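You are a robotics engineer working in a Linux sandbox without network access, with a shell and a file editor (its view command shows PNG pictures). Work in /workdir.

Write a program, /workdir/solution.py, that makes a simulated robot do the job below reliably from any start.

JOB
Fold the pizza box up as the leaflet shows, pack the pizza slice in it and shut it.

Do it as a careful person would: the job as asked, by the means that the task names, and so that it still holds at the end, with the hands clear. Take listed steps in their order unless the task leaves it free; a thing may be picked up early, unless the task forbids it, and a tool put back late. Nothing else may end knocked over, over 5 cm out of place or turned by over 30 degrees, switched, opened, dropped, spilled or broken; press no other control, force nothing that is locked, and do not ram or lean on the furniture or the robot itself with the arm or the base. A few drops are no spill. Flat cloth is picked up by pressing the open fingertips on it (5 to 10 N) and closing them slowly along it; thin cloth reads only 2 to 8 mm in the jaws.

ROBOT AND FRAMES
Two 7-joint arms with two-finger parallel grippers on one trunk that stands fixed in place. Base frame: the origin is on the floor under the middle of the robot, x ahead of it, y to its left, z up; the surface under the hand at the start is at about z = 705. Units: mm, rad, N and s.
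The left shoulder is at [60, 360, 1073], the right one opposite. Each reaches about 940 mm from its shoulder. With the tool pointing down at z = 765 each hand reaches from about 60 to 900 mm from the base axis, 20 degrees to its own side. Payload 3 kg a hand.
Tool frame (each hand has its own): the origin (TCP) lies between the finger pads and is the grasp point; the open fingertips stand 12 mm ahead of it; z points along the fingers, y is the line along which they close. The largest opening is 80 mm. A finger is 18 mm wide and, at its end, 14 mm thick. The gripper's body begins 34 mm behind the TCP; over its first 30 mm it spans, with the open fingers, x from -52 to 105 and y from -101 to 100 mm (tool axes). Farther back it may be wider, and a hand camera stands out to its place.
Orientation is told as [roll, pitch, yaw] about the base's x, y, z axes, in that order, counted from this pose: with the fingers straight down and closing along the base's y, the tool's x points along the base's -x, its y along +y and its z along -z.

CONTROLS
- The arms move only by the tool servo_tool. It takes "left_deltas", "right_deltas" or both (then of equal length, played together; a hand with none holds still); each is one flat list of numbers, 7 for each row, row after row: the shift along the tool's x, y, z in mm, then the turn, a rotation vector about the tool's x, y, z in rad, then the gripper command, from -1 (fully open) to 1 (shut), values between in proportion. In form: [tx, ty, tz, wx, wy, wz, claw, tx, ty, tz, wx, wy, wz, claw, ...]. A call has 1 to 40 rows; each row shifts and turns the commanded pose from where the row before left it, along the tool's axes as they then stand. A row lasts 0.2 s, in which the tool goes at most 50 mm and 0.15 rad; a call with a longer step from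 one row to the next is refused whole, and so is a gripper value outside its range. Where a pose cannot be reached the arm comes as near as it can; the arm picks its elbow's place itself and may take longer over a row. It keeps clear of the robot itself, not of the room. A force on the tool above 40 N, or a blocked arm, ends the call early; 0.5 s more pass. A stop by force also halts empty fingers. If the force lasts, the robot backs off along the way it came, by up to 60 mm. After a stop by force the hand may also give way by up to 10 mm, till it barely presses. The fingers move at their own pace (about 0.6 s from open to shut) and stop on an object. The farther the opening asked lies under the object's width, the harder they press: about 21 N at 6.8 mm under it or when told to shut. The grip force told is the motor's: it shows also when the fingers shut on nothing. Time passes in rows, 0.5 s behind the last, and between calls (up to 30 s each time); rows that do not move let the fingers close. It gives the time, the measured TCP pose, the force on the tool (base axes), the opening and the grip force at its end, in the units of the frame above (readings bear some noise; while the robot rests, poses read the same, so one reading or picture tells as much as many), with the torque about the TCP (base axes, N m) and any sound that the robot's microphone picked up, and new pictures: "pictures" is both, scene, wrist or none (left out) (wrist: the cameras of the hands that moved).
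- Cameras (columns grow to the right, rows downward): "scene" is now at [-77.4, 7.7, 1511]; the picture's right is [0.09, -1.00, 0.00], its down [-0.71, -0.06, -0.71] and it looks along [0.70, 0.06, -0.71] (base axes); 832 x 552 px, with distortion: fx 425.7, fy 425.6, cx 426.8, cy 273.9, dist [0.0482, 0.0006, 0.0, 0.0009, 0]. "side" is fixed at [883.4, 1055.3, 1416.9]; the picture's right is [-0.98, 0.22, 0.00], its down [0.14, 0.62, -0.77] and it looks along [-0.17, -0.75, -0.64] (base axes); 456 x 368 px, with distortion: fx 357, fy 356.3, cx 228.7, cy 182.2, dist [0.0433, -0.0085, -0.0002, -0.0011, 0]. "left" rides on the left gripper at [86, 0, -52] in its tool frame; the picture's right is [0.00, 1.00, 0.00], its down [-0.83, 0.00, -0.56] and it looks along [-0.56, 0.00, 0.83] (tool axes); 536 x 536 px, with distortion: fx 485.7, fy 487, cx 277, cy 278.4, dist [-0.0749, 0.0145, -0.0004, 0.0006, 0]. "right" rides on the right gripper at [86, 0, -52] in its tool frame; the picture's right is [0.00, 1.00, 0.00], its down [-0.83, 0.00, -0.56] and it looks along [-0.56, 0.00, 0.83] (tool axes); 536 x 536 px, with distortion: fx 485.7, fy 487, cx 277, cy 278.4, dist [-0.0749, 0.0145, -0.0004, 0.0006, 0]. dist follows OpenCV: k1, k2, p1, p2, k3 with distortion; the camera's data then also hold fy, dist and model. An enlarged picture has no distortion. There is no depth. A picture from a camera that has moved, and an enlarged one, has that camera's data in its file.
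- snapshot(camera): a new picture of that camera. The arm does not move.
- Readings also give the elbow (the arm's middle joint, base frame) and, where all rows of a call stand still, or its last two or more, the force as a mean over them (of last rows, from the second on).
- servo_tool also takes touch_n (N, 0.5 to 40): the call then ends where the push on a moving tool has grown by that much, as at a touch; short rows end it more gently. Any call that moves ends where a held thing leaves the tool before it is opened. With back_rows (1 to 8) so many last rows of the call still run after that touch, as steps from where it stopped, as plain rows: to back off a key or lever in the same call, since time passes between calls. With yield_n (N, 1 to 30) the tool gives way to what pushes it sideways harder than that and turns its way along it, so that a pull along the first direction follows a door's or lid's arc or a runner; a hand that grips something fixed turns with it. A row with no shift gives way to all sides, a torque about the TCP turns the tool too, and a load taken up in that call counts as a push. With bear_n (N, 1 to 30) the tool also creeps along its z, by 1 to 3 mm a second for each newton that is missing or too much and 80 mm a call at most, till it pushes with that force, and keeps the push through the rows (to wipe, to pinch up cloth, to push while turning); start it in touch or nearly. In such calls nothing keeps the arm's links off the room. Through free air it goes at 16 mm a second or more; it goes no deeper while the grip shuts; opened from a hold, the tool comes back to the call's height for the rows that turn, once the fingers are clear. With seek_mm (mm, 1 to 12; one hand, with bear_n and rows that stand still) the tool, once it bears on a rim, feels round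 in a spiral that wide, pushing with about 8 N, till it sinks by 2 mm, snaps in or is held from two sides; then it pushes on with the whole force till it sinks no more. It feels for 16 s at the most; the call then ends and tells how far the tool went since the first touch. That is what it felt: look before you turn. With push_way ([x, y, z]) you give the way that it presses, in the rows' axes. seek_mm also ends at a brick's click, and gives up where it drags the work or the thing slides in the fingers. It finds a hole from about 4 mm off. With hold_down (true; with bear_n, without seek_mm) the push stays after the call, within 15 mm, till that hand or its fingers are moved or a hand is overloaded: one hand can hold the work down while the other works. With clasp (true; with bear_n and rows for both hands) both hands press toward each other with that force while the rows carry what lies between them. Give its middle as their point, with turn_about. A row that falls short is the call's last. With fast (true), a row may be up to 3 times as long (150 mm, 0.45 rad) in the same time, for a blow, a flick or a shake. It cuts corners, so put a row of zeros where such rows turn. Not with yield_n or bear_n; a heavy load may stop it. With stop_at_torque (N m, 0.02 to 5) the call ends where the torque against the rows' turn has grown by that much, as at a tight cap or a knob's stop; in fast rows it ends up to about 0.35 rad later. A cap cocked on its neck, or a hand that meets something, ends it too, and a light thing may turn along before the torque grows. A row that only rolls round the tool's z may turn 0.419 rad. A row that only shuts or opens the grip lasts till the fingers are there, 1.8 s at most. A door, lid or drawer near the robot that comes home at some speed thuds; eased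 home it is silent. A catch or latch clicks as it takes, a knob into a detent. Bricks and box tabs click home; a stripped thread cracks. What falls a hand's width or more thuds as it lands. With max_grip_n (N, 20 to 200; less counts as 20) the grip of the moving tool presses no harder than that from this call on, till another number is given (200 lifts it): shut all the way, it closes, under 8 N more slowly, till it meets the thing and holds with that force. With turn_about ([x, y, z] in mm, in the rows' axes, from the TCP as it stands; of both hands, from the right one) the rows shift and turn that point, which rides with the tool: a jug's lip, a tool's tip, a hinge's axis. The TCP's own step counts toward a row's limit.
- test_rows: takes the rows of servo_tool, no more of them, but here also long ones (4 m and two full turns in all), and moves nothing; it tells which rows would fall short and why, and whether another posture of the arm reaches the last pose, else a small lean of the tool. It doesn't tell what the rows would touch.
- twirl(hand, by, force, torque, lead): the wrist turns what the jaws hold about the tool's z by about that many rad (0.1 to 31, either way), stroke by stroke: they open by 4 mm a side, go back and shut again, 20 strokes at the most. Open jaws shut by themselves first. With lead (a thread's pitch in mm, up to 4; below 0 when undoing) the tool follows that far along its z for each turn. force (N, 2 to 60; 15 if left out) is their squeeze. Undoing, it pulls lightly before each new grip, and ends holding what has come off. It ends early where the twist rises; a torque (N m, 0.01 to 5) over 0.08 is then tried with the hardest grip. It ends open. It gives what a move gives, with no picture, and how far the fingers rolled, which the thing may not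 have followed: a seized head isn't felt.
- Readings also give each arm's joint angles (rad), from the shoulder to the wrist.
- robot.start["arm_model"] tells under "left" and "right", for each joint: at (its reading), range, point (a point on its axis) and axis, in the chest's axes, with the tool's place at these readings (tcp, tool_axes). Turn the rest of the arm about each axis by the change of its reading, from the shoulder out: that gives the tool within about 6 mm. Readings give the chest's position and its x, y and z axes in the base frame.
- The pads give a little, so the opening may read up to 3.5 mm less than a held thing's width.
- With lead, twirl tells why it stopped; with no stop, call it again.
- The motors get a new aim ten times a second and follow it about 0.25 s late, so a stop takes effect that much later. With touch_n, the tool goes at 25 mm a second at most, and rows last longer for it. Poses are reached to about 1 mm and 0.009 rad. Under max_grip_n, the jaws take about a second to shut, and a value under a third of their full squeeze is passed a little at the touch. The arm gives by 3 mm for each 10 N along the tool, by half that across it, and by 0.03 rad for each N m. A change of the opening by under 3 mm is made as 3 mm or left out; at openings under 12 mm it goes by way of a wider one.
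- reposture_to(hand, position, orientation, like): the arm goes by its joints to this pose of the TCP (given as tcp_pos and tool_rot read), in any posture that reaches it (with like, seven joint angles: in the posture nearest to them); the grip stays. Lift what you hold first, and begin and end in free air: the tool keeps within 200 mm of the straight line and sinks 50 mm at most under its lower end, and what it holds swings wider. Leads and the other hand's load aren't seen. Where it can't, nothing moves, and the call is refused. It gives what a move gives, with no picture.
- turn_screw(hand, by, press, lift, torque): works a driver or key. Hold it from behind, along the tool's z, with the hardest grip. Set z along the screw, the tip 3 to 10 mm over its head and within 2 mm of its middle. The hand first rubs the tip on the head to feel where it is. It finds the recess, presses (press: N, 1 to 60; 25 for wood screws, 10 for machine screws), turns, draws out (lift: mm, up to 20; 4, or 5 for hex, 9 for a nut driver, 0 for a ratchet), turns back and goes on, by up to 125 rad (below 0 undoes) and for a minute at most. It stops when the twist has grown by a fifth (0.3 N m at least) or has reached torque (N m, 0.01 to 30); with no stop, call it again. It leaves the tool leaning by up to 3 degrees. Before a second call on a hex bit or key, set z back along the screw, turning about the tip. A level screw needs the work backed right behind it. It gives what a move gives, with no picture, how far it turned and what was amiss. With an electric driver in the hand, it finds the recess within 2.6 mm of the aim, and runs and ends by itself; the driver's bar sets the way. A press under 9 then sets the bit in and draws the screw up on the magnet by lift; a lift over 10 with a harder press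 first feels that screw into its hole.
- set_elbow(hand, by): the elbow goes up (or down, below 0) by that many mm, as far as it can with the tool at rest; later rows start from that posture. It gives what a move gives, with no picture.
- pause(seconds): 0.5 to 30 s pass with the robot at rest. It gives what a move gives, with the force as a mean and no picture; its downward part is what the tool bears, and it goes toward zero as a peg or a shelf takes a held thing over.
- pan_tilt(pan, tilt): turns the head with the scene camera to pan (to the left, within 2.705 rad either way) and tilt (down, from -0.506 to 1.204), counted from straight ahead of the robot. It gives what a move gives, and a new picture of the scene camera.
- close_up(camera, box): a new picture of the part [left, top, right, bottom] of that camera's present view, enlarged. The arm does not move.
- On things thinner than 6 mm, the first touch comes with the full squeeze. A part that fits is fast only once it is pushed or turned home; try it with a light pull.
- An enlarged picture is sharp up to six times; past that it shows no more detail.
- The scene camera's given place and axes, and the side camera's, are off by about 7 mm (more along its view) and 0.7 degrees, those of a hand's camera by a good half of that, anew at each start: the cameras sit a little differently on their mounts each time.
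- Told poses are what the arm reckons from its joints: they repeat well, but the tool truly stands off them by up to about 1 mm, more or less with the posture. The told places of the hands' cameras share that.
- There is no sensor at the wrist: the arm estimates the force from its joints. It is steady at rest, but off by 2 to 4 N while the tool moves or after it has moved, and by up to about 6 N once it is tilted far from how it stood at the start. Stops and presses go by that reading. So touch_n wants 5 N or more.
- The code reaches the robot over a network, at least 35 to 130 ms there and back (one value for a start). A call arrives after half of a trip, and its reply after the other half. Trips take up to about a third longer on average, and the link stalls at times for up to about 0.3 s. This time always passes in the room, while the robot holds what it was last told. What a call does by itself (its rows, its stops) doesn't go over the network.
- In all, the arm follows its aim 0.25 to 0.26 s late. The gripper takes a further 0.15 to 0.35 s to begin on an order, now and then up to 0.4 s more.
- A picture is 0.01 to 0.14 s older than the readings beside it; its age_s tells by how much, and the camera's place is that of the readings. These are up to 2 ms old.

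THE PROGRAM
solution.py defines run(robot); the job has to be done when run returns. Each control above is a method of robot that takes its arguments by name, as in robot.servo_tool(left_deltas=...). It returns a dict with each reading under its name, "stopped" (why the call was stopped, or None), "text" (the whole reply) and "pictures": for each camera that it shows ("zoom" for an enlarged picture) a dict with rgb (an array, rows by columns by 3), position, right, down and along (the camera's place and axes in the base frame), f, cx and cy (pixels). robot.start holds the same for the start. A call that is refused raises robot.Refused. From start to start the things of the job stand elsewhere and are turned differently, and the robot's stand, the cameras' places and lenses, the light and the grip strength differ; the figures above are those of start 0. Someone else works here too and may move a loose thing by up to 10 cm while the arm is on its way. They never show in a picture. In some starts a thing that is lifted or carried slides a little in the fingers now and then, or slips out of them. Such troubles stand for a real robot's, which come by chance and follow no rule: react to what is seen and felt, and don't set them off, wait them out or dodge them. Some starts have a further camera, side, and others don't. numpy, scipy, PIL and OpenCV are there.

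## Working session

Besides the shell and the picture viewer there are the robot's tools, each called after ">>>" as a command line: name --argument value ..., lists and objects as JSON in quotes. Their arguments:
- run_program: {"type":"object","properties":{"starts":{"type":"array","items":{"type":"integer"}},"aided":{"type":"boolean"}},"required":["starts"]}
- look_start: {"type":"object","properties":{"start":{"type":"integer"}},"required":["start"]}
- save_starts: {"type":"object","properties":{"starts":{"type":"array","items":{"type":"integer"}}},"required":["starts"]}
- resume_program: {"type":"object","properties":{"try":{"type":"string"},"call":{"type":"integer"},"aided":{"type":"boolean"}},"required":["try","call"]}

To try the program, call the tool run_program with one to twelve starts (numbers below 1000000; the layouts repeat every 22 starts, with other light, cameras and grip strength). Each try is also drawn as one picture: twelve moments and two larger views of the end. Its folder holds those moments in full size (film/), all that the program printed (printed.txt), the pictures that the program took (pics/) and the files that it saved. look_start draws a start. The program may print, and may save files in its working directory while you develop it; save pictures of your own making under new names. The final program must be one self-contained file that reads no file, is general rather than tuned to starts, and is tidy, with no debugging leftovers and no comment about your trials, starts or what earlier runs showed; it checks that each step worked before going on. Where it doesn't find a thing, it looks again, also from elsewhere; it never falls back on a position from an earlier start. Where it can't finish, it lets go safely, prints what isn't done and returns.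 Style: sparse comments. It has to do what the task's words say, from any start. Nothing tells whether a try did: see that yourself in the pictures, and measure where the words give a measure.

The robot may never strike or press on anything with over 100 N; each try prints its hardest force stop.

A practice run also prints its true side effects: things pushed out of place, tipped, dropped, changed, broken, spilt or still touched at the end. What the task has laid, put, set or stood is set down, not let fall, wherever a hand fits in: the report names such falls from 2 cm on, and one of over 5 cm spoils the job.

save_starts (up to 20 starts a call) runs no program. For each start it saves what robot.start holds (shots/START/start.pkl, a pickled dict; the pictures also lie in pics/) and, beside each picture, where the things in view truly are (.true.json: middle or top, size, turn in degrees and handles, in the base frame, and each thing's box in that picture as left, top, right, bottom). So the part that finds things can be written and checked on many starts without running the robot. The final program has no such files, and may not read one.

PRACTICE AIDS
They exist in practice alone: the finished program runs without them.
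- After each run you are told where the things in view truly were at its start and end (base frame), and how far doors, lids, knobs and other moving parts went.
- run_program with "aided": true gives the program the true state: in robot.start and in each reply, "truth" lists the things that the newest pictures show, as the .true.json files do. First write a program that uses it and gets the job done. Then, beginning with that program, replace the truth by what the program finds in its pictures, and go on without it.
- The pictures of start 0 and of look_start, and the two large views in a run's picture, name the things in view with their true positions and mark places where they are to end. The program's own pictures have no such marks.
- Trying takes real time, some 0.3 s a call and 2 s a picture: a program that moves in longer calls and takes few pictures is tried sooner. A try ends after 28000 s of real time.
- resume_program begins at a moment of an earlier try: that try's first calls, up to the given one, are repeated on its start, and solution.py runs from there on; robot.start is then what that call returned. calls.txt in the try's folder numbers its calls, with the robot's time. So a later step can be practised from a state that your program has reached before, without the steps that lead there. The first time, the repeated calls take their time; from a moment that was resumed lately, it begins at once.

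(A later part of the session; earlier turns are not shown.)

>>> run_program --starts '[155,170,13,5]' --aided true

```text
start 155: the program ran to its end; ended at 700 s after 588 calls; force stops 0; side effects: none; picture: runs/065_start155/film.png
truly, at the start (base frame, mm): pizza box middle [662.0, 131.0, 706.0], turned -8.0 degrees; pizza slice middle [669.0, -164.0, 726.0], turned -97.0 degrees; pizza box inside top [662.0, 133.0, 708.0], turned -8.0 degrees; pizza plate middle [674.0, -165.0, 714.0], turned -97.0 degrees; pizza box left lid wing middle [596.0, 347.0, 706.0], turned to 0.0 degrees (shut 90.0, open 0.0); pizza box inner wall middle [639.0, -37.0, 706.0], turned to -0.0 degrees (shut 90.0, open 0.0); pizza box wall top middle [644.0, -4.0, 706.0], turned to -0.0 degrees (shut 90.0, open 0.0); pizza box lid middle [689.0, 332.0, 706.0], turned to 0.0 degrees (shut 90.0, open 0.0); pizza box left back ear middle [570.0, 244.0, 706.0], turned to 0.0 degrees (shut 90.0, open 0.0); pizza box lid flap middle [701.0, 424.0, 706.0], turned to 0.0 degrees (shut 90.0, open 0.0); pizza box front wall middle [648.0, 28.0, 706.0], turned to -0.0 degrees (shut 90.0, open 0.0); pizza box back wall middle [676.0, 234.0, 706.0], turned to -0.0 degrees (shut 90.0, open 0.0); pizza box right front ear middle [754.0, 18.0, 706.0], turned to -0.0 degrees (shut 90.0, open 0.0); pizza box left front ear middle [544.0, 46.0, 706.0], turned to -0.0 degrees (shut 90.0, open 0.0); pizza box right lid wing middle [783.0, 322.0, 706.0], turned to 0.0 degrees (shut 90.0, open 0.0); pizza box left side middle [557.0, 145.0, 706.0], turned to -0.0 degrees (shut 90.0, open 0.0)
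truly, at the end (base frame, mm): pizza box middle [662.0, 131.0, 706.0], turned -8.0 degrees; pizza slice middle [670.0, -166.0, 726.0], turned -97.0 degrees; pizza box inside top [662.0, 133.0, 708.0], turned -8.0 degrees; pizza plate middle [674.0, -165.0, 714.0], turned -97.0 degrees; pizza box inner wall middle [639.0, -37.0, 706.0], turned to -0.0 degrees (shut 90.0, open 0.0); pizza box front wall middle [648.0, 28.0, 706.0], turned to -0.0 degrees (shut 90.0, open 0.0); pizza box right side middle [767.0, 117.0, 706.0], turned to -0.0 degrees (shut 90.0, open 0.0); coffee mill middle [790.0, -470.0, 788.0], turned -90.0 degrees; pizza box left lid wing middle [596.0, 347.0, 706.0], turned to 0.0 degrees (shut 90.0, open 0.0); pizza box left side middle [557.0, 145.0, 706.0], turned to -0.0 degrees (shut 90.0, open 0.0); pizza box lid flap middle [701.0, 424.0, 706.0], turned to 0.0 degrees (shut 90.0, open 0.0); pizza box left back ear middle [570.0, 244.0, 706.0], turned to 0.0 degrees (shut 90.0, open 0.0); pizza box lid middle [689.0, 332.0, 706.0], turned to 0.0 degrees (shut 90.0, open 0.0); pizza box right back ear middle [780.0, 216.0, 706.0], turned to 0.0 degrees (shut 90.0, open 0.0); pizza box back wall middle [676.0, 234.0, 706.0], turned to -0.0 degrees (shut 90.0, open 0.0); coffee dripper middle [1007.0, -428.0, 864.0], turned 170.0 degrees
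truly, parts that move: pizza box left lid wing turns from 90 (shut) to 0 (open) degrees: 0 at the start, 0 to 0 on the way, 0 at the end; pizza box inner wall turns from 90 (shut) to 0 (open) degrees: -0 at the start, -0 to -0 on the way, -0 at the end; pizza box wall top turns from 90 (shut) to 0 (open) degrees: -0 at the start, -0 to -0 on the way, -0 at the end; pizza box lid turns from 90 (shut) to 0 (open) degrees: 0 at the start, 0 to 0 on the way, 0 at the end; pizza box left back ear turns from 90 (shut) to 0 (open) degrees: 0 at the start, 0 to 0 on the way, 0 at the end; pizza box lid flap turns from 90 (shut) to 0 (open) degrees: 0 at the start, 0 to 0 on the way, 0 at the end; pizza box front wall turns from 90 (shut) to 0 (open) degrees: -0 at the start, -0 to -0 on the way, -0 at the end; pizza box back wall turns from 90 (shut) to 0 (open) degrees: -0 at the start, -0 to -0 on the way, -0 at the end

start 170: the program ran to its end; ended at 815 s after 729 calls; force stops 0; side effects: none; picture: runs/065_start170/film.png
truly, at the start (base frame, mm): pizza box middle [679.0, 191.0, 706.0], turned -6.0 degrees; pizza slice middle [651.0, -137.0, 726.0], turned -85.0 degrees; pizza box inside top [679.0, 193.0, 708.0], turned -6.0 degrees; pizza plate middle [656.0, -136.0, 714.0], turned -85.0 degrees; pizza box inner wall middle [660.0, 23.0, 706.0], turned to -0.0 degrees (shut 90.0, open 0.0); pizza box left back ear middle [584.0, 302.0, 706.0], turned to 0.0 degrees (shut 90.0, open 0.0); pizza box wall top middle [664.0, 55.0, 706.0], turned to -0.0 degrees (shut 90.0, open 0.0); pizza box left front ear middle [563.0, 103.0, 706.0], turned to -0.0 degrees (shut 90.0, open 0.0); pizza box left side middle [573.0, 202.0, 706.0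], turned to -0.0 degrees (shut 90.0, open 0.0); pizza box left lid wing middle [607.0, 406.0, 706.0], turned to 0.0 degrees (shut 90.0, open 0.0); pizza box front wall middle [667.0, 88.0, 706.0], turned to -0.0 degrees (shut 90.0, open 0.0); pizza box back wall middle [690.0, 294.0, 706.0], turned to -0.0 degrees (shut 90.0, open 0.0); pizza box lid middle [701.0, 392.0, 706.0], turned to 0.0 degrees (shut 90.0, open 0.0); pizza box right front ear middle [773.0, 80.0, 706.0], turned to -0.0 degrees (shut 90.0, open 0.0); coffee mill drawer middle [768.0, -420.0, 737.0], slid to 0.0 (shut 0.0, open 75.0); coffee mill crank middle [790.0, -487.0, 903.0], turned to 0.0 degrees (shut 0.0, open 360.0)
truly, at the end (base frame, mm): pizza box middle [679.0, 191.0, 706.0], turned -6.0 degrees; pizza slice middle [652.0, -137.0, 726.0], turned -84.0 degrees; pizza box inside top [679.0, 193.0, 708.0], turned -6.0 degrees; pizza plate middle [656.0, -136.0, 714.0], turned -85.0 degrees; pizza box inner wall middle [660.0, 23.0, 706.0], turned to -0.0 degrees (shut 90.0, open 0.0); pizza box wall top middle [664.0, 55.0, 706.0], turned to -0.0 degrees (shut 90.0, open 0.0); pizza box front wall middle [667.0, 88.0, 706.0], turned to -0.0 degrees (shut 90.0, open 0.0); pizza box right front ear middle [773.0, 80.0, 706.0], turned to -0.0 degrees (shut 90.0, open 0.0); pizza box left front ear middle [563.0, 103.0, 706.0], turned to -0.0 degrees (shut 90.0, open 0.0); coffee mill drawer middle [768.0, -420.0, 737.0], slid to 0.0 (shut 0.0, open 75.0); coffee mill middle [790.0, -420.0, 788.0], turned -90.0 degrees; coffee pad middle [900.0, -325.0, 723.0], turned 0.0 degrees; coffee pad middle [900.0, -325.0, 711.0], turned 0.0 degrees; pizza box left lid wing middle [607.0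, 406.0, 706.0], turned to 0.0 degrees (shut 90.0, open 0.0); pizza box right side middle [784.0, 179.0, 706.0], turned to -0.0 degrees (shut 90.0, open 0.0); pizza box left back ear middle [584.0, 302.0, 706.0], turned to 0.0 degrees (shut 90.0, open 0.0)
truly, parts that move: pizza box inner wall turns from 90 (shut) to 0 (open) degrees: -0 at the start, -0 to -0 on the way, -0 at the end; pizza box left back ear turns from 90 (shut) to 0 (open) degrees: 0 at the start, 0 to 0 on the way, 0 at the end; pizza box wall top turns from 90 (shut) to 0 (open) degrees: -0 at the start, -0 to -0 on the way, -0 at the end; pizza box left front ear turns from 90 (shut) to 0 (open) degrees: -0 at the start, -0 to -0 on the way, -0 at the end; pizza box left side turns from 90 (shut) to 0 (open) degrees: -0 at the start, -0 to -0 on the way, -0 at the end; pizza box left lid wing turns from 90 (shut) to 0 (open) degrees: 0 at the start, 0 to 0 on the way, 0 at the end; pizza box front wall turns from 90 (shut) to 0 (open) degrees: -0 at the start, -0 to -0 on the way, -0 at the end; pizza box back wall turns from 90 (shut) to 0 (open) degrees: -0 at the start, -0 to -0 on the way, -0 at the end

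start 13: the program ran to its end; ended at 748 s after 606 calls; force stops 0; side effects: none; picture: runs/065_start13/film.png
truly, at the start (base frame, mm): pizza box middle [589.0, 66.0, 706.0], turned 26.0 degrees; pizza slice middle [584.0, -278.0, 726.0], turned -76.0 degrees; pizza box inside top [588.0, 67.0, 708.0], turned 26.0 degrees; pizza plate middle [588.0, -276.0, 714.0], turned -76.0 degrees; pizza box right back ear middle [640.0, 202.0, 706.0], turned to 0.0 degrees (shut 90.0, open 0.0); pizza box right side middle [684.0, 113.0, 706.0], turned to -0.0 degrees (shut 90.0, open 0.0); pizza box back wall middle [543.0, 159.0, 706.0], turned to -0.0 degrees (shut 90.0, open 0.0); pizza box right lid wing middle [583.0, 292.0, 706.0], turned to 0.0 degrees (shut 90.0, open 0.0); pizza box right front ear middle [728.0, 23.0, 706.0], turned to -0.0 degrees (shut 90.0, open 0.0); pizza box left front ear middle [538.0, -71.0, 706.0], turned to -0.0 degrees (shut 90.0, open 0.0); pizza box lid middle [500.0, 247.0, 706.0], turned to 0.0 degrees (shut 90.0, open 0.0); pizza box front wall middle [635.0, -27.0, 706.0], turned to -0.0 degrees (shut 90.0, open 0.0); pizza box left back ear middle [450.0, 109.0, 706.0], turned to 0.0 degrees (shut 90.0, open 0.0); pizza box left side middle [494.0, 19.0, 706.0], turned to -0.0 degrees (shut 90.0, open 0.0); pizza box wall top middle [649.0, -57.0, 706.0], turned to -0.0 degrees (shut 90.0, open 0.0); pizza box inner wall middle [663.0, -86.0, 706.0], turned to -0.0 degrees (shut 90.0, open 0.0)
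truly, at the end (base frame, mm): pizza box middle [589.0, 66.0, 706.0], turned 26.0 degrees; pizza slice middle [586.0, -277.0, 726.0], turned -76.0 degrees; pizza box inside top [588.0, 67.0, 708.0], turned 26.0 degrees; pizza plate middle [588.0, -276.0, 714.0], turned -76.0 degrees; pizza box inner wall middle [663.0, -86.0, 706.0], turned to -0.0 degrees (shut 90.0, open 0.0); pizza box left front ear middle [538.0, -71.0, 706.0], turned to -0.0 degrees (shut 90.0, open 0.0); pizza box wall top middle [649.0, -57.0, 706.0], turned to -0.0 degrees (shut 90.0, open 0.0); pizza box front wall middle [635.0, -27.0, 706.0], turned to -0.0 degrees (shut 90.0, open 0.0); pizza box lid flap middle [458.0, 332.0, 706.0], turned to 0.0 degrees (shut 90.0, open 0.0); pizza box left side middle [494.0, 19.0, 706.0], turned to -0.0 degrees (shut 90.0, open 0.0); coffee mill drawer middle [718.0, -570.0, 737.0], slid to 0.0 (shut 0.0, open 75.0); coffee mill middle [740.0, -570.0, 788.0], turned -90.0 degrees; pizza box right front ear middle [728.0, 23.0, 706.0], turned to -0.0 degrees (shut 90.0, open 0.0); pizza box right lid wing middle [583.0, 292.0, 706.0], turned to 0.0 degrees (shut 90.0, open 0.0); pizza box lid middle [500.0, 247.0, 706.0], turned to 0.0 degrees (shut 90.0, open 0.0); coffee mill crank middle [740.0, -637.0, 903.0], turned to 0.0 degrees (shut 0.0, open 360.0)
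truly, parts that move: pizza box right back ear turns from 90 (shut) to 0 (open) degrees: 0 at the start, 0 to 0 on the way, 0 at the end; pizza box right side turns from 90 (shut) to 0 (open) degrees: -0 at the start, -0 to -0 on the way, -0 at the end; pizza box back wall turns from 90 (shut) to 0 (open) degrees: -0 at the start, -0 to -0 on the way, -0 at the end; pizza box right lid wing turns from 90 (shut) to 0 (open) degrees: 0 at the start, 0 to 0 on the way, 0 at the end; pizza box right front ear turns from 90 (shut) to 0 (open) degrees: -0 at the start, -0 to -0 on the way, -0 at the end; pizza box left front ear turns from 90 (shut) to 0 (open) degrees: -0 at the start, -0 to -0 on the way, -0 at the end; pizza box lid turns from 90 (shut) to 0 (open) degrees: 0 at the start, 0 to 0 on the way, 0 at the end; pizza box front wall turns from 90 (shut) to 0 (open) degrees: -0 at the start, -0 to -0 on the way, -0 at the end

start 5: the program ran to its end; ended at 720 s after 624 calls; force stops 0; side effects: none; picture: runs/065_start5/film.png
truly, at the start (base frame, mm): pizza box middle [637.0, 255.0, 706.0], turned 14.0 degrees; pizza slice middle [630.0, -77.0, 726.0], turned -93.0 degrees; pizza box inside top [637.0, 257.0, 708.0], turned 14.0 degrees; pizza plate middle [635.0, -77.0, 714.0], turned -93.0 degrees; pizza box left back ear middle [511.0, 327.0, 706.0], turned to 0.0 degrees (shut 90.0, open 0.0); pizza box left lid wing middle [497.0, 433.0, 706.0], turned to 0.0 degrees (shut 90.0, open 0.0); pizza box left side middle [534.0, 230.0, 706.0], turned to -0.0 degrees (shut 90.0, open 0.0); pizza box back wall middle [613.0, 356.0, 706.0], turned to -0.0 degrees (shut 90.0, open 0.0); pizza box lid middle [589.0, 452.0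, 706.0], turned to 0.0 degrees (shut 90.0, open 0.0); pizza box left front ear middle [558.0, 133.0, 706.0], turned to -0.0 degrees (shut 90.0, open 0.0); pizza box inner wall middle [677.0, 91.0, 706.0], turned to -0.0 degrees (shut 90.0, open 0.0); pizza box wall top middle [670.0, 122.0, 706.0], turned to -0.0 degrees (shut 90.0, open 0.0); pizza box lid flap middle [567.0, 543.0, 706.0], turned to 0.0 degrees (shut 90.0, open 0.0); pizza box front wall middle [662.0, 154.0, 706.0], turned to -0.0 degrees (shut 90.0, open 0.0); pizza box right lid wing middle [680.0, 477.0, 706.0], turned to 0.0 degrees (shut 90.0, open 0.0); pizza box right back ear middle [716.0, 378.0, 706.0], turned to 0.0 degrees (shut 90.0, open 0.0)
truly, at the end (base frame, mm): pizza box middle [637.0, 255.0, 706.0], turned 14.0 degrees; pizza slice middle [632.0, -78.0, 726.0], turned -93.0 degrees; pizza box inside top [637.0, 257.0, 708.0], turned 14.0 degrees; pizza plate middle [635.0, -77.0, 714.0], turned -93.0 degrees; pizza box inner wall middle [677.0, 91.0, 706.0], turned to -0.0 degrees (shut 90.0, open 0.0); pizza box wall top middle [670.0, 122.0, 706.0], turned to -0.0 degrees (shut 90.0, open 0.0); pizza box left front ear middle [558.0, 133.0, 706.0], turned to -0.0 degrees (shut 90.0, open 0.0); pizza box front wall middle [662.0, 154.0, 706.0], turned to -0.0 degrees (shut 90.0, open 0.0); pizza box left lid wing middle [497.0, 433.0, 706.0], turned to 0.0 degrees (shut 90.0, open 0.0); pizza box right front ear middle [764.0, 183.0, 706.0], turned to -0.0 degrees (shut 90.0, open 0.0); pizza box lid flap middle [567.0, 543.0, 706.0], turned to 0.0 degrees (shut 90.0, open 0.0); pizza box lid middle [589.0, 452.0, 706.0], turned to 0.0 degrees (shut 90.0, open 0.0); coffee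 mill drawer middle [768.0, -370.0, 737.0], slid to 0.0 (shut 0.0, open 75.0); pizza box left back ear middle [511.0, 327.0, 706.0], turned to 0.0 degrees (shut 90.0, open 0.0); coffee mill middle [790.0, -370.0, 788.0], turned -90.0 degrees; coffee pad middle [900.0, -275.0, 723.0], turned 0.0 degrees
truly, parts that move: pizza box left back ear turns from 90 (shut) to 0 (open) degrees: 0 at the start, 0 to 0 on the way, 0 at the end; pizza box left lid wing turns from 90 (shut) to 0 (open) degrees: 0 at the start, 0 to 0 on the way, 0 at the end; pizza box left side turns from 90 (shut) to 0 (open) degrees: -0 at the start, -0 to -0 on the way, -0 at the end; pizza box back wall turns from 90 (shut) to 0 (open) degrees: -0 at the start, -0 to -0 on the way, -0 at the end; pizza box lid turns from 90 (shut) to 0 (open) degrees: 0 at the start, 0 to 0 on the way, 0 at the end; pizza box left front ear turns from 90 (shut) to 0 (open) degrees: -0 at the start, -0 to -0 on the way, -0 at the end; pizza box inner wall turns from 90 (shut) to 0 (open) degrees: -0 at the start, -0 to -0 on the way, -0 at the end; pizza box wall top turns from 90 (shut) to 0 (open) degrees: -0 at the start, -0 to -0 on the way, -0 at the end
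```

```bash
cd /workdir; for s in 155 170 13 5; do cat runs/065_start$s/grip.txt | cut -c1-170; done
```

```text
155
<0.4> <0.1> 33.4/1.5! <1.4> (-7,-13,t0) (-7,-12,t0)
<0.3> <0.1> 32.9/1.4! <1.4> (-6,-12,t0) (-6,-12,t0)
<0.2> 33.4/1.4! <1.9> (-8,-13,t0) (-9,-12,t0)
<0.6> <0.1> 32.6/1.6! <1.5> (-6,-13,t0) (-6,-13,t0)
<0.2> 33.1/1.1! <1.8> (-8,-12,t0) (-8,-13,t0)
<0.4> <0.3> <0.1> 32.6/1.5! <1.3> (-6,-12,t0) (-7,-12,t0)
<0.2> 33.1/1.5! <1.7> (-8,-12,t0) (-8,-12,t0)
<0.3> <0.2> 32.6/2.0! <1.9> (-7,-12,t0) (-7,-12,t0)
<0.3> <0.1> 33.1/1.9! <1.8> (-7,-13,t0) (-6,-12,t0)
<0.6> <0.4> <0.1> 32.6/1.4! <1.6> (-5,-12,t0) (-5,-13,t0) <1.2>
<0.6> <0.3> <0.0> 32.9/1.5! <1.1> <0.1> 33.4/1.5! <1.5> (-8,-12,t0) (-7,-11,t0)
<0.2> 32.9/1.6! <1.8> (-8,-12,t0) (-7,-12,t0)
<0.6> <0.1> 33.1/1.4! <1.9> (-8,-11,t0) (-8,-12,t0)
<0.2> 32.9/1.6! <1.9> (-7,-13,t0) (-8,-12,t0)
170
<0.2> 33.7/1.4 <1.3> <0.1> 33.3/1.7! <1.6> (-8,-12,t0) <1.6> (-7,-12,t0) <1.3>
<0.6> <0.1> 32.9/2.0 <1.6> (-7,-12,t0) <1.3> (-8,-12,t0)
<0.2> 33.7/0.9 <1.5> (-9,-12,t0) <1.4> (-9,-12,t0)
<0.1> 33.5/2.4 <1.5> (-9,-12,t0) <1.6> (-8,-12,t0)
<0.1> 32.9/1.4! <1.5> (-8,-12,t0) (-7,-12,t0)
<0.3> <0.1> 33.7/1.2! <1.3> <0.5> <0.1> 33.1/1.7! <1.3> (-7,-12,t0) (-7,-11,t1)
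<0.5> <0.1> 32.8/1.9! <1.4> (-6,-13,t0) (-7,-12,t0)
<0.6> <0.1> 33.5/1.7! <1.3> <0.5> <0.1> 33.1/1.5! <1.5> (-7,-12,t0) (-8,-12,t1)
<0.4> <0.0> 32.9/1.7 <1.8> (-6,-13,t0) <1.4> (-7,-12,t0)
<0.3> <0.0> 33.5/1.1! <1.2> <0.6> <0.4> <0.1> 32.9/1.5! <1.5> (-6,-12,t0) (-5,-13,t0)
<0.5> <0.1> 33.5/1.8! <1.4> (-8,-13,t0) (-8,-13,t0)
<0.4> <0.1> 33.1/1.1! <1.2> <0.4> <0.1> 32.9/1.7! <1.8> (-8,-13,t0) (-7,-12,t0)
<0.4> <0.1> 33.5/1.8! <1.8> (-8,-12,t0) (-8,-12,t0)
<0.5> <0.1> 33.1/1.9! <1.6> (-8,-13,t0) (-8,-12,t0)
13
<0.1> 33.3/1.8! <1.5> (-7,-13,t0) (-7,-12,t0) <1.5>
<0.5> <0.1> 32.8/1.8! <1.6> (-6,-13,t0) (-7,-12,t0)
<0.4> <0.1> 33.0/1.7 <1.3> <0.4> <0.1> 33.4/2.2! <1.6> (-8,-12,t0) (-9,-11,t0)
<0.2> <0.0> 32.8/2.0! <1.9> (-7,-12,t0) (-7,-11,t0)
<0.1> 33.1/2.1! <1.9> (-8,-13,t0) (-8,-13,t0)
<1.0> <0.2> 32.5/1.7! <1.6> (-6,-13,t0) (-6,-13,t0)
<0.1> 32.9/1.3! <1.6> (-7,-13,t0) (-7,-12,t0)
<0.1> 33.1/0.9! <1.4> (-7,-13,t0) (-8,-12,t0)
<0.5> <0.1> 32.6/1.7! <1.7> (-5,-12,t0) (-6,-12,t0)
<0.3> <0.1> 32.9/1.6! <1.4> (-6,-13,t0) (-6,-13,t0)
<0.1> 33.1/2.1! <1.8> (-8,-13,t0) (-8,-12,t0)
<0.3> <0.1> 32.5/1.8! <1.2> <0.4> <0.2> 32.9/2.0! <1.9> (-6,-12,t0) (-7,-11,t0)
<0.4> <0.1> 33.1/1.9 <1.6> (-6,-12,t0) (-6,-12,t0)
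<0.1> 32.6/1.5! <1.8> (-6,-13,t0) (-6,-13,t0)
5
<0.5> <0.1> 33.4/1.4! <1.3> (-9,-13,t0) (-9,-12,t0)
<0.4> <0.1> 32.8/1.6! <1.8> (-7,-13,t0) (-8,-12,t0)
<0.1> 33.2/1.6! <1.6> (-7,-12,t0) (-8,-12,t0)
<0.2> 32.4/1.7! <1.9> (-7,-13,t0) (-7,-13,t0)
<0.5> <0.1> 32.8/1.4 <1.7> (-7,-13,t0) (-7,-12,t0)
<0.9> <0.1> 33.2/2.3! <1.7> (-8,-13,t0) (-8,-13,t0)
<0.8> <0.3> <0.1> 32.6/1.5! <1.5> (-7,-13,t0) (-6,-12,t0)
<0.4> <0.1> 33.0/1.8! <1.7> (-7,-13,t0) (-7,-12,t0)
<0.6> <0.1> 33.2/1.9! <1.2> <0.4> <0.1> 32.4/1.7! <1.4> (-6,-11,t0) (-6,-12,t0)
<0.1> 33.0/1.5! <1.5> (-8,-13,t0) (-7,-13,t0)
<0.4> <0.0> 33.2/0.7! <1.7> (-8,-12,t0) <1.5> (-8,-12,t0)
<0.5> <0.0> 32.6/1.1! <1.1> <0.6> <0.1> 33.0/2.1! <1.6> (-8,-13,t0) (-8,-12,t0)
<0.1> 33.4/2.1! <1.7> (-8,-12,t0) (-9,-11,t0)
<0.8> <0.1> 32.8/1.5! <1.6> (-8,-12,t0) (-8,-12,t0)
```

```bash
cd /workdir; src/mk; cp -r src src_065; wc solution.py; awk 'length>120{print FILENAME": "FNR": "length}' solution.py; grep -n -i -E 'truth|open\(|pickle|trial|debug|OPT' solution.py; python3 - <<'E'
import ast,builtins
src=open('/workdir/solution.py').read(); t=ast.parse(src)
defs={n.name for n in ast.walk(t) if isinstance(n,(ast.FunctionDef,ast.ClassDef))}
stores={n.id for n in ast.walk(t) if isinstance(n,ast.Name) and isinstance(n.ctx,ast.Store)}
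args={a.arg for n in ast.walk(t) if isinstance(n,ast.arguments) for a in n.args+n.kwonlyargs+[x for x in (n.vararg,n.kwarg) if x]}
loads={n.id for n in ast.walk(t) if isinstance(n,ast.Name) and isinstance(n.ctx,ast.Load)}; attrs={n.attr for n in ast.walk(t) if isinstance(n,ast.Attribute)}
imps={(a.asname or a.name) for n in ast.walk(t) if isinstance(n,(ast.Import,ast.ImportFrom)) for a in n.names}
print('unused',(defs|stores|args|imps)-loads-attrs)
print('undefined',loads-defs-stores-args-imps-set(dir(builtins)))
selfs={n.attr for n in ast.walk(t) if isinstance(n,ast.Attribute) and isinstance(n.value,ast.Name) and n.value.id in('self','job')}
sets={n.attr for n in ast.walk(t) if isinstance(n,ast.Attribute) and isinstance(n.ctx,ast.Store)}
print('self?',selfs-defs-sets)
E
sed -n '/    def inside/,/    def shut/p' solution.py
```

```text
 1217  6785 55461 solution.py
11:from scipy.optimize import least_squares
259:    def adopt(x):
266:        adopt(x)
279:        adopt(x)
447:    def play(self, ways, may_slip=False, **options):
458:            self.now = self.robot.servo_tool(**deltas, pictures='none', **options)
463:            if self.now['stopped'] or stretched or 'bear_n' in options:
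471:            if stretched and short > 8 and 'bear_n' not in options:
474:    def move(self, hand, *way, **options):
475:        self.play({hand: way}, **options)
515:    def bear(self, hand, force, rows=12, **options):
516:        self.move(hand, *[self.aim[hand]] * rows, bear_n=force, **options)
904:        def move(*way, **options):
905:            self.move('right', *way, may_slip=True, **options)
unused {'run', '_'}
undefined {'trouble'}
self? {'_replace'}
    def inside(self, piece, margin=0):
        B, o = frame(self.pose)
        corners = (on_table(piece, vec((-51, 0, 0), (51, 25, 0), (51, -25, 0))) - o) @ B
        return bool((np.abs(corners[:, :2]) < 74 + margin).all())

    def slice_floor(self, piece):
        if self.inside(piece, 12):
            return BOX_FLOOR
        return PLATE_FLOOR if np.linalg.norm(piece[:2] - self.plate) < 60 else 0

    def seek_slice(self):
        for dx, dy, distance in ((0, 0, 340), (-60, 0, 460), (-60, -110, 440), (-60, 110, 440)):
            view = self.look('right', 0, 0, 12, distance, pose=(*self.plate + (dx, dy), 0))
            piece = find_slice(view, PLATE_FLOOR)
            if piece is not None:
                plate = find_plate(view, piece)
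                self.plate = self.plate if plate is None else plate
                return piece
        raise Trouble('the slice is not to be seen')

    def over_slice(self, piece):
        """Go to above the slice and see that it lies still; gives its pose, and the hand's yaw on it."""
        for _ in range(4):
            piece = self.seek_slice() if piece is None else piece
            floor, facing = self.slice_floor(piece), 0 if cos(piece[2]) > -0.2 else 180
            self.swing('right', self.at(vec(0, 0, floor + 100), ori(facing), TCP, piece, gap=SLICE_WIDTH + 16), 100)
            seen = find_slice(self.view('right'), floor)
            if seen is not None and close(seen, piece, 3, 3):
                return (seen + piece) / 2 if abs(seen - piece)[2] < 3 else seen, facing
            piece = seen
        raise Trouble('the slice does not lie still')

    def close_a_little(self):
        """The jaws make this order as their least step, 3 mm; being past it, they do not drive on."""
        self.pause(0.5)
        self.move('right', self.aim['right'].but(gap=self.gap('right') - 2.3), may_slip=True)
        self.pause(0.5)

    def take_slice(self, piece):
        """Set the jaws beside the narrow end and move them up the wedge till it fits; squeeze from just clear of it."""
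        def at(along, **how):
            return self.at(vec(along, 0, self.slice_floor(piece) + SLICE_GRIP), ori(facing), TCP, piece, **how)

        for least in (1.3, 1.2, 1.1, 1):
            piece, facing = self.over_slice(piece)
            self.move('right', at(1).but(up=50), max_grip_n=200)
            self.move('right', at(1, step=5), touch_n=8)
            self.move('right', at(1, gap=SLICE_WIDTH + 3.3))
            self.close_a_little()
            self.move('right', at(12.5, step=1.5), may_slip=True)
            for along in np.arange(11.8, 4, -0.7):
                self.move('right', at(along), may_slip=True)
                if self.grip_force() < 0.25:
                    break
            grip = at(along - 0.8)
            self.move('right', grip, may_slip=True)
            self.close_a_little()
            if self.grip_force() > least:
                return grip, facing
            self.release_slice()
        raise Trouble('the jaws do not get hold of the slice')

    def grip_force(self):
        """The reading is noisy, so it is taken as a mean."""
        readings = []
        for _ in range(4):
            self.pause(0.5)
            readings.append(self.now['right_gripper_force'])
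        return np.mean(readings)

    def holds_slice(self):
        return self.now['right_gripper_force'] > 0.8 and not self.now['stopped'] or self.grip_force() > 0.4

    def carry(self, *way):
        for aim in way:
            for _ in range(5):
                self.move('right', aim, may_slip=True)
                arrived = not self.now['stopped']
                if not self.holds_slice():
                    raise Trouble('the slice has slipped out of the jaws')
                if arrived:
                    break

    def release_slice(self):
        here = self.aim['right'].but(gap=SLICE_WIDTH + 11, step=20)
        self.move('right', here, may_slip=True)
        self.move('right', here, here, here.but(up=90))

    def set_down(self, place):
        self.carry(place.but(up=30, step=15), place.but(up=10, step=10))
        self.move('right', place.but(step=4), may_slip=True)
        self.release_slice()

    def pack(self):
        """A slice that has slipped into the box is taken up again and set down properly."""
        self.holding = None
        self.swivel['right'] = 30
        self.go(*FROM_BEHIND)
        piece = find_slice(self.see(AT_TRAY), BOX_FLOOR)
        if piece is None or not self.inside(piece, 12):
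            piece = None
        elif self.laid and self.inside(piece):
            return
        self.laid = False
        grip, facing = self.take_slice(piece)
        place = self.at(vec(8 * cos(facing), 3, BOX_FLOOR + SLICE_GRIP), ori(facing), TCP)
        try:
            self.carry(grip.but(up=14, step=5), grip.but(up=80, step=12), place.but(up=82, step=20))
            self.watch()
        except Trouble:
            if self.holds_slice():
                self.carry(self.aim['right'].at_least(115), grip.but(up=80, step=20))
                self.set_down(grip)
            raise
        self.set_down(place)
        self.laid = True
        piece = find_slice(self.see(AT_TRAY), BOX_FLOOR)
        if piece is None or not self.inside(piece):
            raise Trouble('the slice is not in the box')

    def shut(self):
```

```bash
cd /workdir && wc -l solution.py && head -30 solution.py
```

```text
1217 solution.py
"""Fold the pizza box as the leaflet shows, pack the slice in it and shut it.

Box frame: origin under the middle of the bottom, u across the box (away from the robot),
v toward the lid, z up from the table. Lengths in mm, angles in degrees.
"""
from typing import NamedTuple

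import cv2
import numpy as np
from scipy.ndimage import map_coordinates
from scipy.optimize import least_squares
from scipy.spatial.transform import Rotation

TABLE = 705.0
HANDS = ('left', 'right')
OTHER = {'left': 'right', 'right': 'left'}
SHOULDER = {'left': np.array([60.0, 360.0]), 'right': np.array([60.0, -360.0])}
DOWN = np.diag([-1.0, 1.0, -1.0])
U, V, Z = np.eye(3)
PLATE_RADIUS, PLATE_FLOOR = 85, 5
SLICE_TOP, SAUCE_OFFSET, SAUCE_AREA = 30, 5.5, 2060


class Trouble(Exception):
    """A step did not come out as it should."""


def vec(*x):
    return np.array(x, float)
```

```bash
cd /workdir && cp solution.py /tmp/sol_before.py && src/mk && cmp solution.py /tmp/sol_before.py && echo same
```

```text
same
```

>>> run_program --starts '[200,201,202,203,204,205,206,207,208,209,210,211]' --aided false

```text
start 200: the program ran to its end; ended at 841 s after 368 calls; force stops 0; side effects: none; picture: runs/066_start200/film.png
truly, at the start (base frame, mm): pizza box middle [626.0, 179.0, 706.0], turned 21.0 degrees; pizza slice middle [673.0, -182.0, 726.0], turned -92.0 degrees; pizza box inside top [625.0, 180.0, 708.0], turned 21.0 degrees; pizza box left back ear middle [491.0, 235.0, 706.0], turned to 0.0 degrees (shut 90.0, open 0.0); pizza box left side middle [526.0, 141.0, 706.0], turned to -0.0 degrees (shut 90.0, open 0.0); pizza box back wall middle [589.0, 276.0, 706.0], turned to -0.0 degrees (shut 90.0, open 0.0); pizza box left lid wing middle [465.0, 338.0, 706.0], turned to 0.0 degrees (shut 90.0, open 0.0); pizza box lid middle [554.0, 368.0, 706.0], turned to 0.0 degrees (shut 90.0, open 0.0); pizza plate middle [677.0, -182.0, 714.0], turned -92.0 degrees; pizza box left front ear middle [562.0, 48.0, 706.0], turned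 to -0.0 degrees (shut 90.0, open 0.0); pizza box right back ear middle [689.0, 310.0, 706.0], turned to 0.0 degrees (shut 90.0, open 0.0); pizza box front wall middle [663.0, 82.0, 706.0], turned to -0.0 degrees (shut 90.0, open 0.0); pizza box right side middle [725.0, 217.0, 706.0], turned to -0.0 degrees (shut 90.0, open 0.0); pizza box right lid wing middle [641.0, 405.0, 706.0], turned to 0.0 degrees (shut 90.0, open 0.0); pizza box lid flap middle [521.0, 456.0, 706.0], turned to 0.0 degrees (shut 90.0, open 0.0); pizza box wall top middle [674.0, 51.0, 706.0], turned to -0.0 degrees (shut 90.0, open 0.0)
truly, at the end (base frame, mm): pizza box inside top [588.0, 79.0, 708.0], turned 6.0 degrees; pizza box wall top middle [596.0, 7.0, 766.0], turned to 86.3 degrees (shut 90.0, open 0.0); pizza box front wall middle [596.0, 4.0, 736.0], turned to 89.5 degrees (shut 90.0, open 0.0); pizza box inner wall middle [595.0, 11.0, 737.0], turned to 93.0 degrees (shut 90.0, open 0.0); pizza box lid flap middle [595.0, 15.0, 737.0], turned to 86.5 degrees (shut 90.0, open 0.0); pizza plate middle [677.0, -182.0, 714.0], turned -92.0 degrees; pizza box back wall middle [580.0, 152.0, 736.0], turned to 87.9 degrees (shut 90.0, open 0.0); pizza box lid middle [587.0, 85.0, 764.0], turned to 93.4 degrees (shut 90.0, open 0.0); pizza box left lid wing middle [516.0, 74.0, 742.0], turned to 90.3 degrees (shut 90.0, open 0.0); pizza box right lid wing middle [657.0, 89.0, 742.0], turned to 95.1 degrees (shut 90.0, open 0.0); pizza box left side middle [512.0, 70.0, 736.0], turned to 89.6 degrees (shut 90.0, open 0.0); pizza box right side middle [664.0, 86.0, 736.0], turned to 89.6 degrees (shut 90.0, open 0.0)
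truly, parts that move: pizza box left back ear turns from 90 (shut) to 0 (open) degrees: 0 at the start, -29.3 to 148.3 on the way, 89.5 at the end; pizza box left side turns from 90 (shut) to 0 (open) degrees: -0 at the start, -0 to 148.8 on the way, 89.6 at the end; pizza box back wall turns from 90 (shut) to 0 (open) degrees: -0 at the start, -1.7 to 90.4 on the way, 87.9 at the end; pizza box left lid wing turns from 90 (shut) to 0 (open) degrees: 0 at the start, 0 to 158.4 on the way, 90.3 at the end; pizza box lid turns from 90 (shut) to 0 (open) degrees: 0 at the start, -1.6 to 93.4 on the way, 93.4 at the end; pizza box left front ear turns from 90 (shut) to 0 (open) degrees: -0 at the start, -28.9 to 145.3 on the way, 89.6 at the end; pizza box right back ear turns from 90 (shut) to 0 (open) degrees: 0 at the start, -29.1 to 147.3 on the way, 89.5 at the end; pizza box front wall turns from 90 (shut) to 0 (open) degrees: -0 at the start, -1.2 to 90.5 on the way, 89.5 at the end
The box is folded, packed and shut.

start 201: the program ran to its end; ended at 790 s after 328 calls; force stops 0; side effects: none; picture: runs/066_start201/film.png
truly, at the start (base frame, mm): pizza box middle [635.0, 185.0, 706.0], turned -18.0 degrees; pizza slice middle [632.0, -128.0, 726.0], turned -89.0 degrees; pizza box inside top [636.0, 186.0, 708.0], turned -18.0 degrees; pizza box left side middle [534.0, 217.0, 706.0], turned to -0.0 degrees (shut 90.0, open 0.0); pizza box left back ear middle [565.0, 312.0, 706.0], turned to 0.0 degrees (shut 90.0, open 0.0); pizza box left front ear middle [504.0, 121.0, 706.0], turned to -0.0 degrees (shut 90.0, open 0.0); pizza box back wall middle [667.0, 283.0, 706.0], turned to -0.0 degrees (shut 90.0, open 0.0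); pizza plate middle [637.0, -128.0, 714.0], turned -89.0 degrees; pizza box front wall middle [604.0, 86.0, 706.0], turned to -0.0 degrees (shut 90.0, open 0.0); pizza box left lid wing middle [608.0, 409.0, 706.0], turned to 0.0 degrees (shut 90.0, open 0.0); pizza box wall top middle [594.0, 54.0, 706.0], turned to -0.0 degrees (shut 90.0, open 0.0); pizza box inner wall middle [584.0, 23.0, 706.0], turned to -0.0 degrees (shut 90.0, open 0.0); pizza box lid middle [697.0, 377.0, 706.0], turned to 0.0 degrees (shut 90.0, open 0.0); pizza box right side middle [736.0, 152.0, 706.0], turned to -0.0 degrees (shut 90.0, open 0.0); coffee mill crank middle [790.0, -487.0, 903.0], turned to 0.0 degrees (shut 0.0, open 360.0); pizza box right back ear middle [767.0, 248.0, 706.0], turned to 0.0 degrees (shut 90.0, open 0.0)
truly, at the end (base frame, mm): pizza box middle [582.0, 65.0, 708.0], turned 4.0 degrees; pizza slice middle [632.0, -128.0, 726.0], turned -89.0 degrees; pizza box inside top [582.0, 67.0, 709.0], turned 4.0 degrees; pizza box wall top middle [587.0, -7.0, 766.0], turned to 84.8 degrees (shut 90.0, open 0.0); pizza box right side middle [659.0, 70.0, 738.0], turned to 89.1 degrees (shut 90.0, open 0.0); pizza box right front ear middle [635.0, -3.0, 736.0], turned to 89.6 degrees (shut 90.0, open 0.0); pizza box inner wall middle [587.0, -2.0, 737.0], turned to 94.5 degrees (shut 90.0, open 0.0); pizza box front wall middle [588.0, -9.0, 736.0], turned to 89.5 degrees (shut 90.0, open 0.0); pizza box right back ear middle [625.0, 140.0, 739.0], turned to 86.9 degrees (shut 90.0, open 0.0); pizza box left front ear middle [540.0, -9.0, 736.0], turned to 89.6 degrees (shut 90.0, open 0.0); pizza box left side middle [506.0, 59.0, 738.0], turned to 89.1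 degrees (shut 90.0, open 0.0); pizza box left back ear middle [530.0, 134.0, 739.0], turned to 86.9 degrees (shut 90.0, open 0.0); pizza plate middle [637.0, -128.0, 714.0], turned -89.0 degrees; pizza box back wall middle [575.0, 169.0, 708.0], turned to -3.7 degrees (shut 90.0, open 0.0); pizza box lid flap middle [563.0, 345.0, 732.0], turned to 65.4 degrees (shut 90.0, open 0.0); pizza box right lid wing middle [638.0, 275.0, 730.0], turned to 94.9 degrees (shut 90.0, open 0.0)
truly, parts that move: pizza box left side turns from 90 (shut) to 0 (open) degrees: -0 at the start, -0.2 to 148.3 on the way, 89.1 at the end; pizza box left back ear turns from 90 (shut) to 0 (open) degrees: 0 at the start, -27.8 to 147.5 on the way, 86.9 at the end; pizza box left front ear turns from 90 (shut) to 0 (open) degrees: -0 at the start, -27.8 to 145.7 on the way, 89.6 at the end; pizza box back wall turns from 90 (shut) to 0 (open) degrees: -0 at the start, -19.7 to 5.3 on the way, -3.7 at the end; pizza box front wall turns from 90 (shut) to 0 (open) degrees: -0 at the start, -1.4 to 90.6 on the way, 89.5 at the end; pizza box left lid wing turns from 90 (shut) to 0 (open) degrees: 0 at the start, 0 to 158.5 on the way, 87.4 at the end; pizza box wall top turns from 90 (shut) to 0 (open) degrees: -0 at the start, -0.2 to 88.6 on the way, 84.8 at the end; pizza box inner wall turns from 90 (shut) to 0 (open) degrees: -0 at the start, -0 to 142.7 on the way, 94.5 at the end
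  the fingers did not come to rest on the card
  the panel has stayed at 1 degrees
  the fingers did not come to rest on the card
  the fingers did not come to rest on the card
Not done: the back wall; packing the slice; shutting the lid

start 202: the program ran to its end; ended at 905 s after 392 calls; force stops 0; side effects: none; picture: runs/066_start202/film.png
truly, at the start (base frame, mm): pizza box middle [615.0, 35.0, 706.0], turned -19.0 degrees; pizza slice middle [605.0, -288.0, 726.0], turned -69.0 degrees; pizza box inside top [615.0, 36.0, 708.0], turned -19.0 degrees; pizza box left lid wing middle [592.0, 260.0, 706.0], turned to 0.0 degrees (shut 90.0, open 0.0); pizza box lid middle [680.0, 226.0, 706.0], turned to 0.0 degrees (shut 90.0, open 0.0); pizza plate middle [610.0, -286.0, 714.0], turned -69.0 degrees; pizza box back wall middle [648.0, 133.0, 706.0], turned to -0.0 degrees (shut 90.0, open 0.0); pizza box left back ear middle [547.0, 164.0, 706.0], turned to 0.0 degrees (shut 90.0, open 0.0); pizza box lid flap middle [710.0, 315.0, 706.0], turned to 0.0 degrees (shut 90.0, open 0.0); pizza box right lid wing middle [770.0, 199.0, 706.0], turned to 0.0 degrees (shut 90.0, open 0.0); pizza box right back ear middle [747.0, 96.0, 706.0], turned to 0.0 degrees (shut 90.0, open 0.0); pizza box inner wall middle [560.0, -125.0, 706.0], turned to -0.0 degrees (shut 90.0, open 0.0); pizza box left side middle [514.0, 69.0, 706.0], turned to -0.0 degrees (shut 90.0, open 0.0); pizza box wall top middle [571.0, -95.0, 706.0], turned to -0.0 degrees (shut 90.0, open 0.0); pizza box front wall middle [581.0, -63.0, 706.0], turned to -0.0 degrees (shut 90.0, open 0.0); pizza box right side middle [715.0, 1.0, 706.0], turned to -0.0 degrees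 (shut 90.0, open 0.0)
truly, at the end (base frame, mm): pizza box middle [564.0, 72.0, 706.0], turned 5.0 degrees; pizza box inside top [563.0, 74.0, 708.0], turned 5.0 degrees; pizza box wall top middle [569.0, 1.0, 765.0], turned to 90.9 degrees (shut 90.0, open 0.0); pizza box front wall middle [570.0, -2.0, 736.0], turned to 89.5 degrees (shut 90.0, open 0.0); pizza box inner wall middle [569.0, 5.0, 736.0], turned to 88.5 degrees (shut 90.0, open 0.0); pizza box lid flap middle [569.0, 9.0, 737.0], turned to 86.5 degrees (shut 90.0, open 0.0); pizza box back wall middle [557.0, 147.0, 736.0], turned to 87.9 degrees (shut 90.0, open 0.0); pizza box lid middle [563.0, 79.0, 764.0], turned to 93.4 degrees (shut 90.0, open 0.0); pizza box right lid wing middle [633.0, 82.0, 742.0], turned to 94.5 degrees (shut 90.0, open 0.0); pizza plate middle [610.0, -286.0, 714.0], turned -69.0 degrees; pizza box left lid wing middle [492.0, 70.0, 742.0], turned to 92.0 degrees (shut 90.0, open 0.0); pizza box right side middle [640.0, 78.0, 736.0], turned to 89.7 degrees (shut 90.0, open 0.0); pizza box left side middle [487.0, 66.0, 736.0], turned to 89.8 degrees (shut 90.0, open 0.0); pizza box leaflet middle [941.0, 365.0, 838.0], turned -88.0 degrees
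truly, parts that move: pizza box left lid wing turns from 90 (shut) to 0 (open) degrees: 0 at the start, 0 to 159.7 on the way, 92 at the end; pizza box lid turns from 90 (shut) to 0 (open) degrees: 0 at the start, -0.6 to 93.4 on the way, 93.4 at the end; pizza box back wall turns from 90 (shut) to 0 (open) degrees: -0 at the start, -2.7 to 90.4 on the way, 87.9 at the end; pizza box left back ear turns from 90 (shut) to 0 (open) degrees: 0 at the start, -31.3 to 148.4 on the way, 89.5 at the end; pizza box lid flap turns from 90 (shut) to 0 (open) degrees: 0 at the start, 0 to 117.4 on the way, 86.5 at the end; pizza box right lid wing turns from 90 (shut) to 0 (open) degrees: 0 at the start, 0 to 159.8 on the way, 94.5 at the end; pizza box right back ear turns from 90 (shut) to 0 (open) degrees: 0 at the start, -28.4 to 146.8 on the way, 89.5 at the end; pizza box inner wall turns from 90 (shut) to 0 (open) degrees: -0 at the start, -2.3 to 105 on the way, 88.5 at the end
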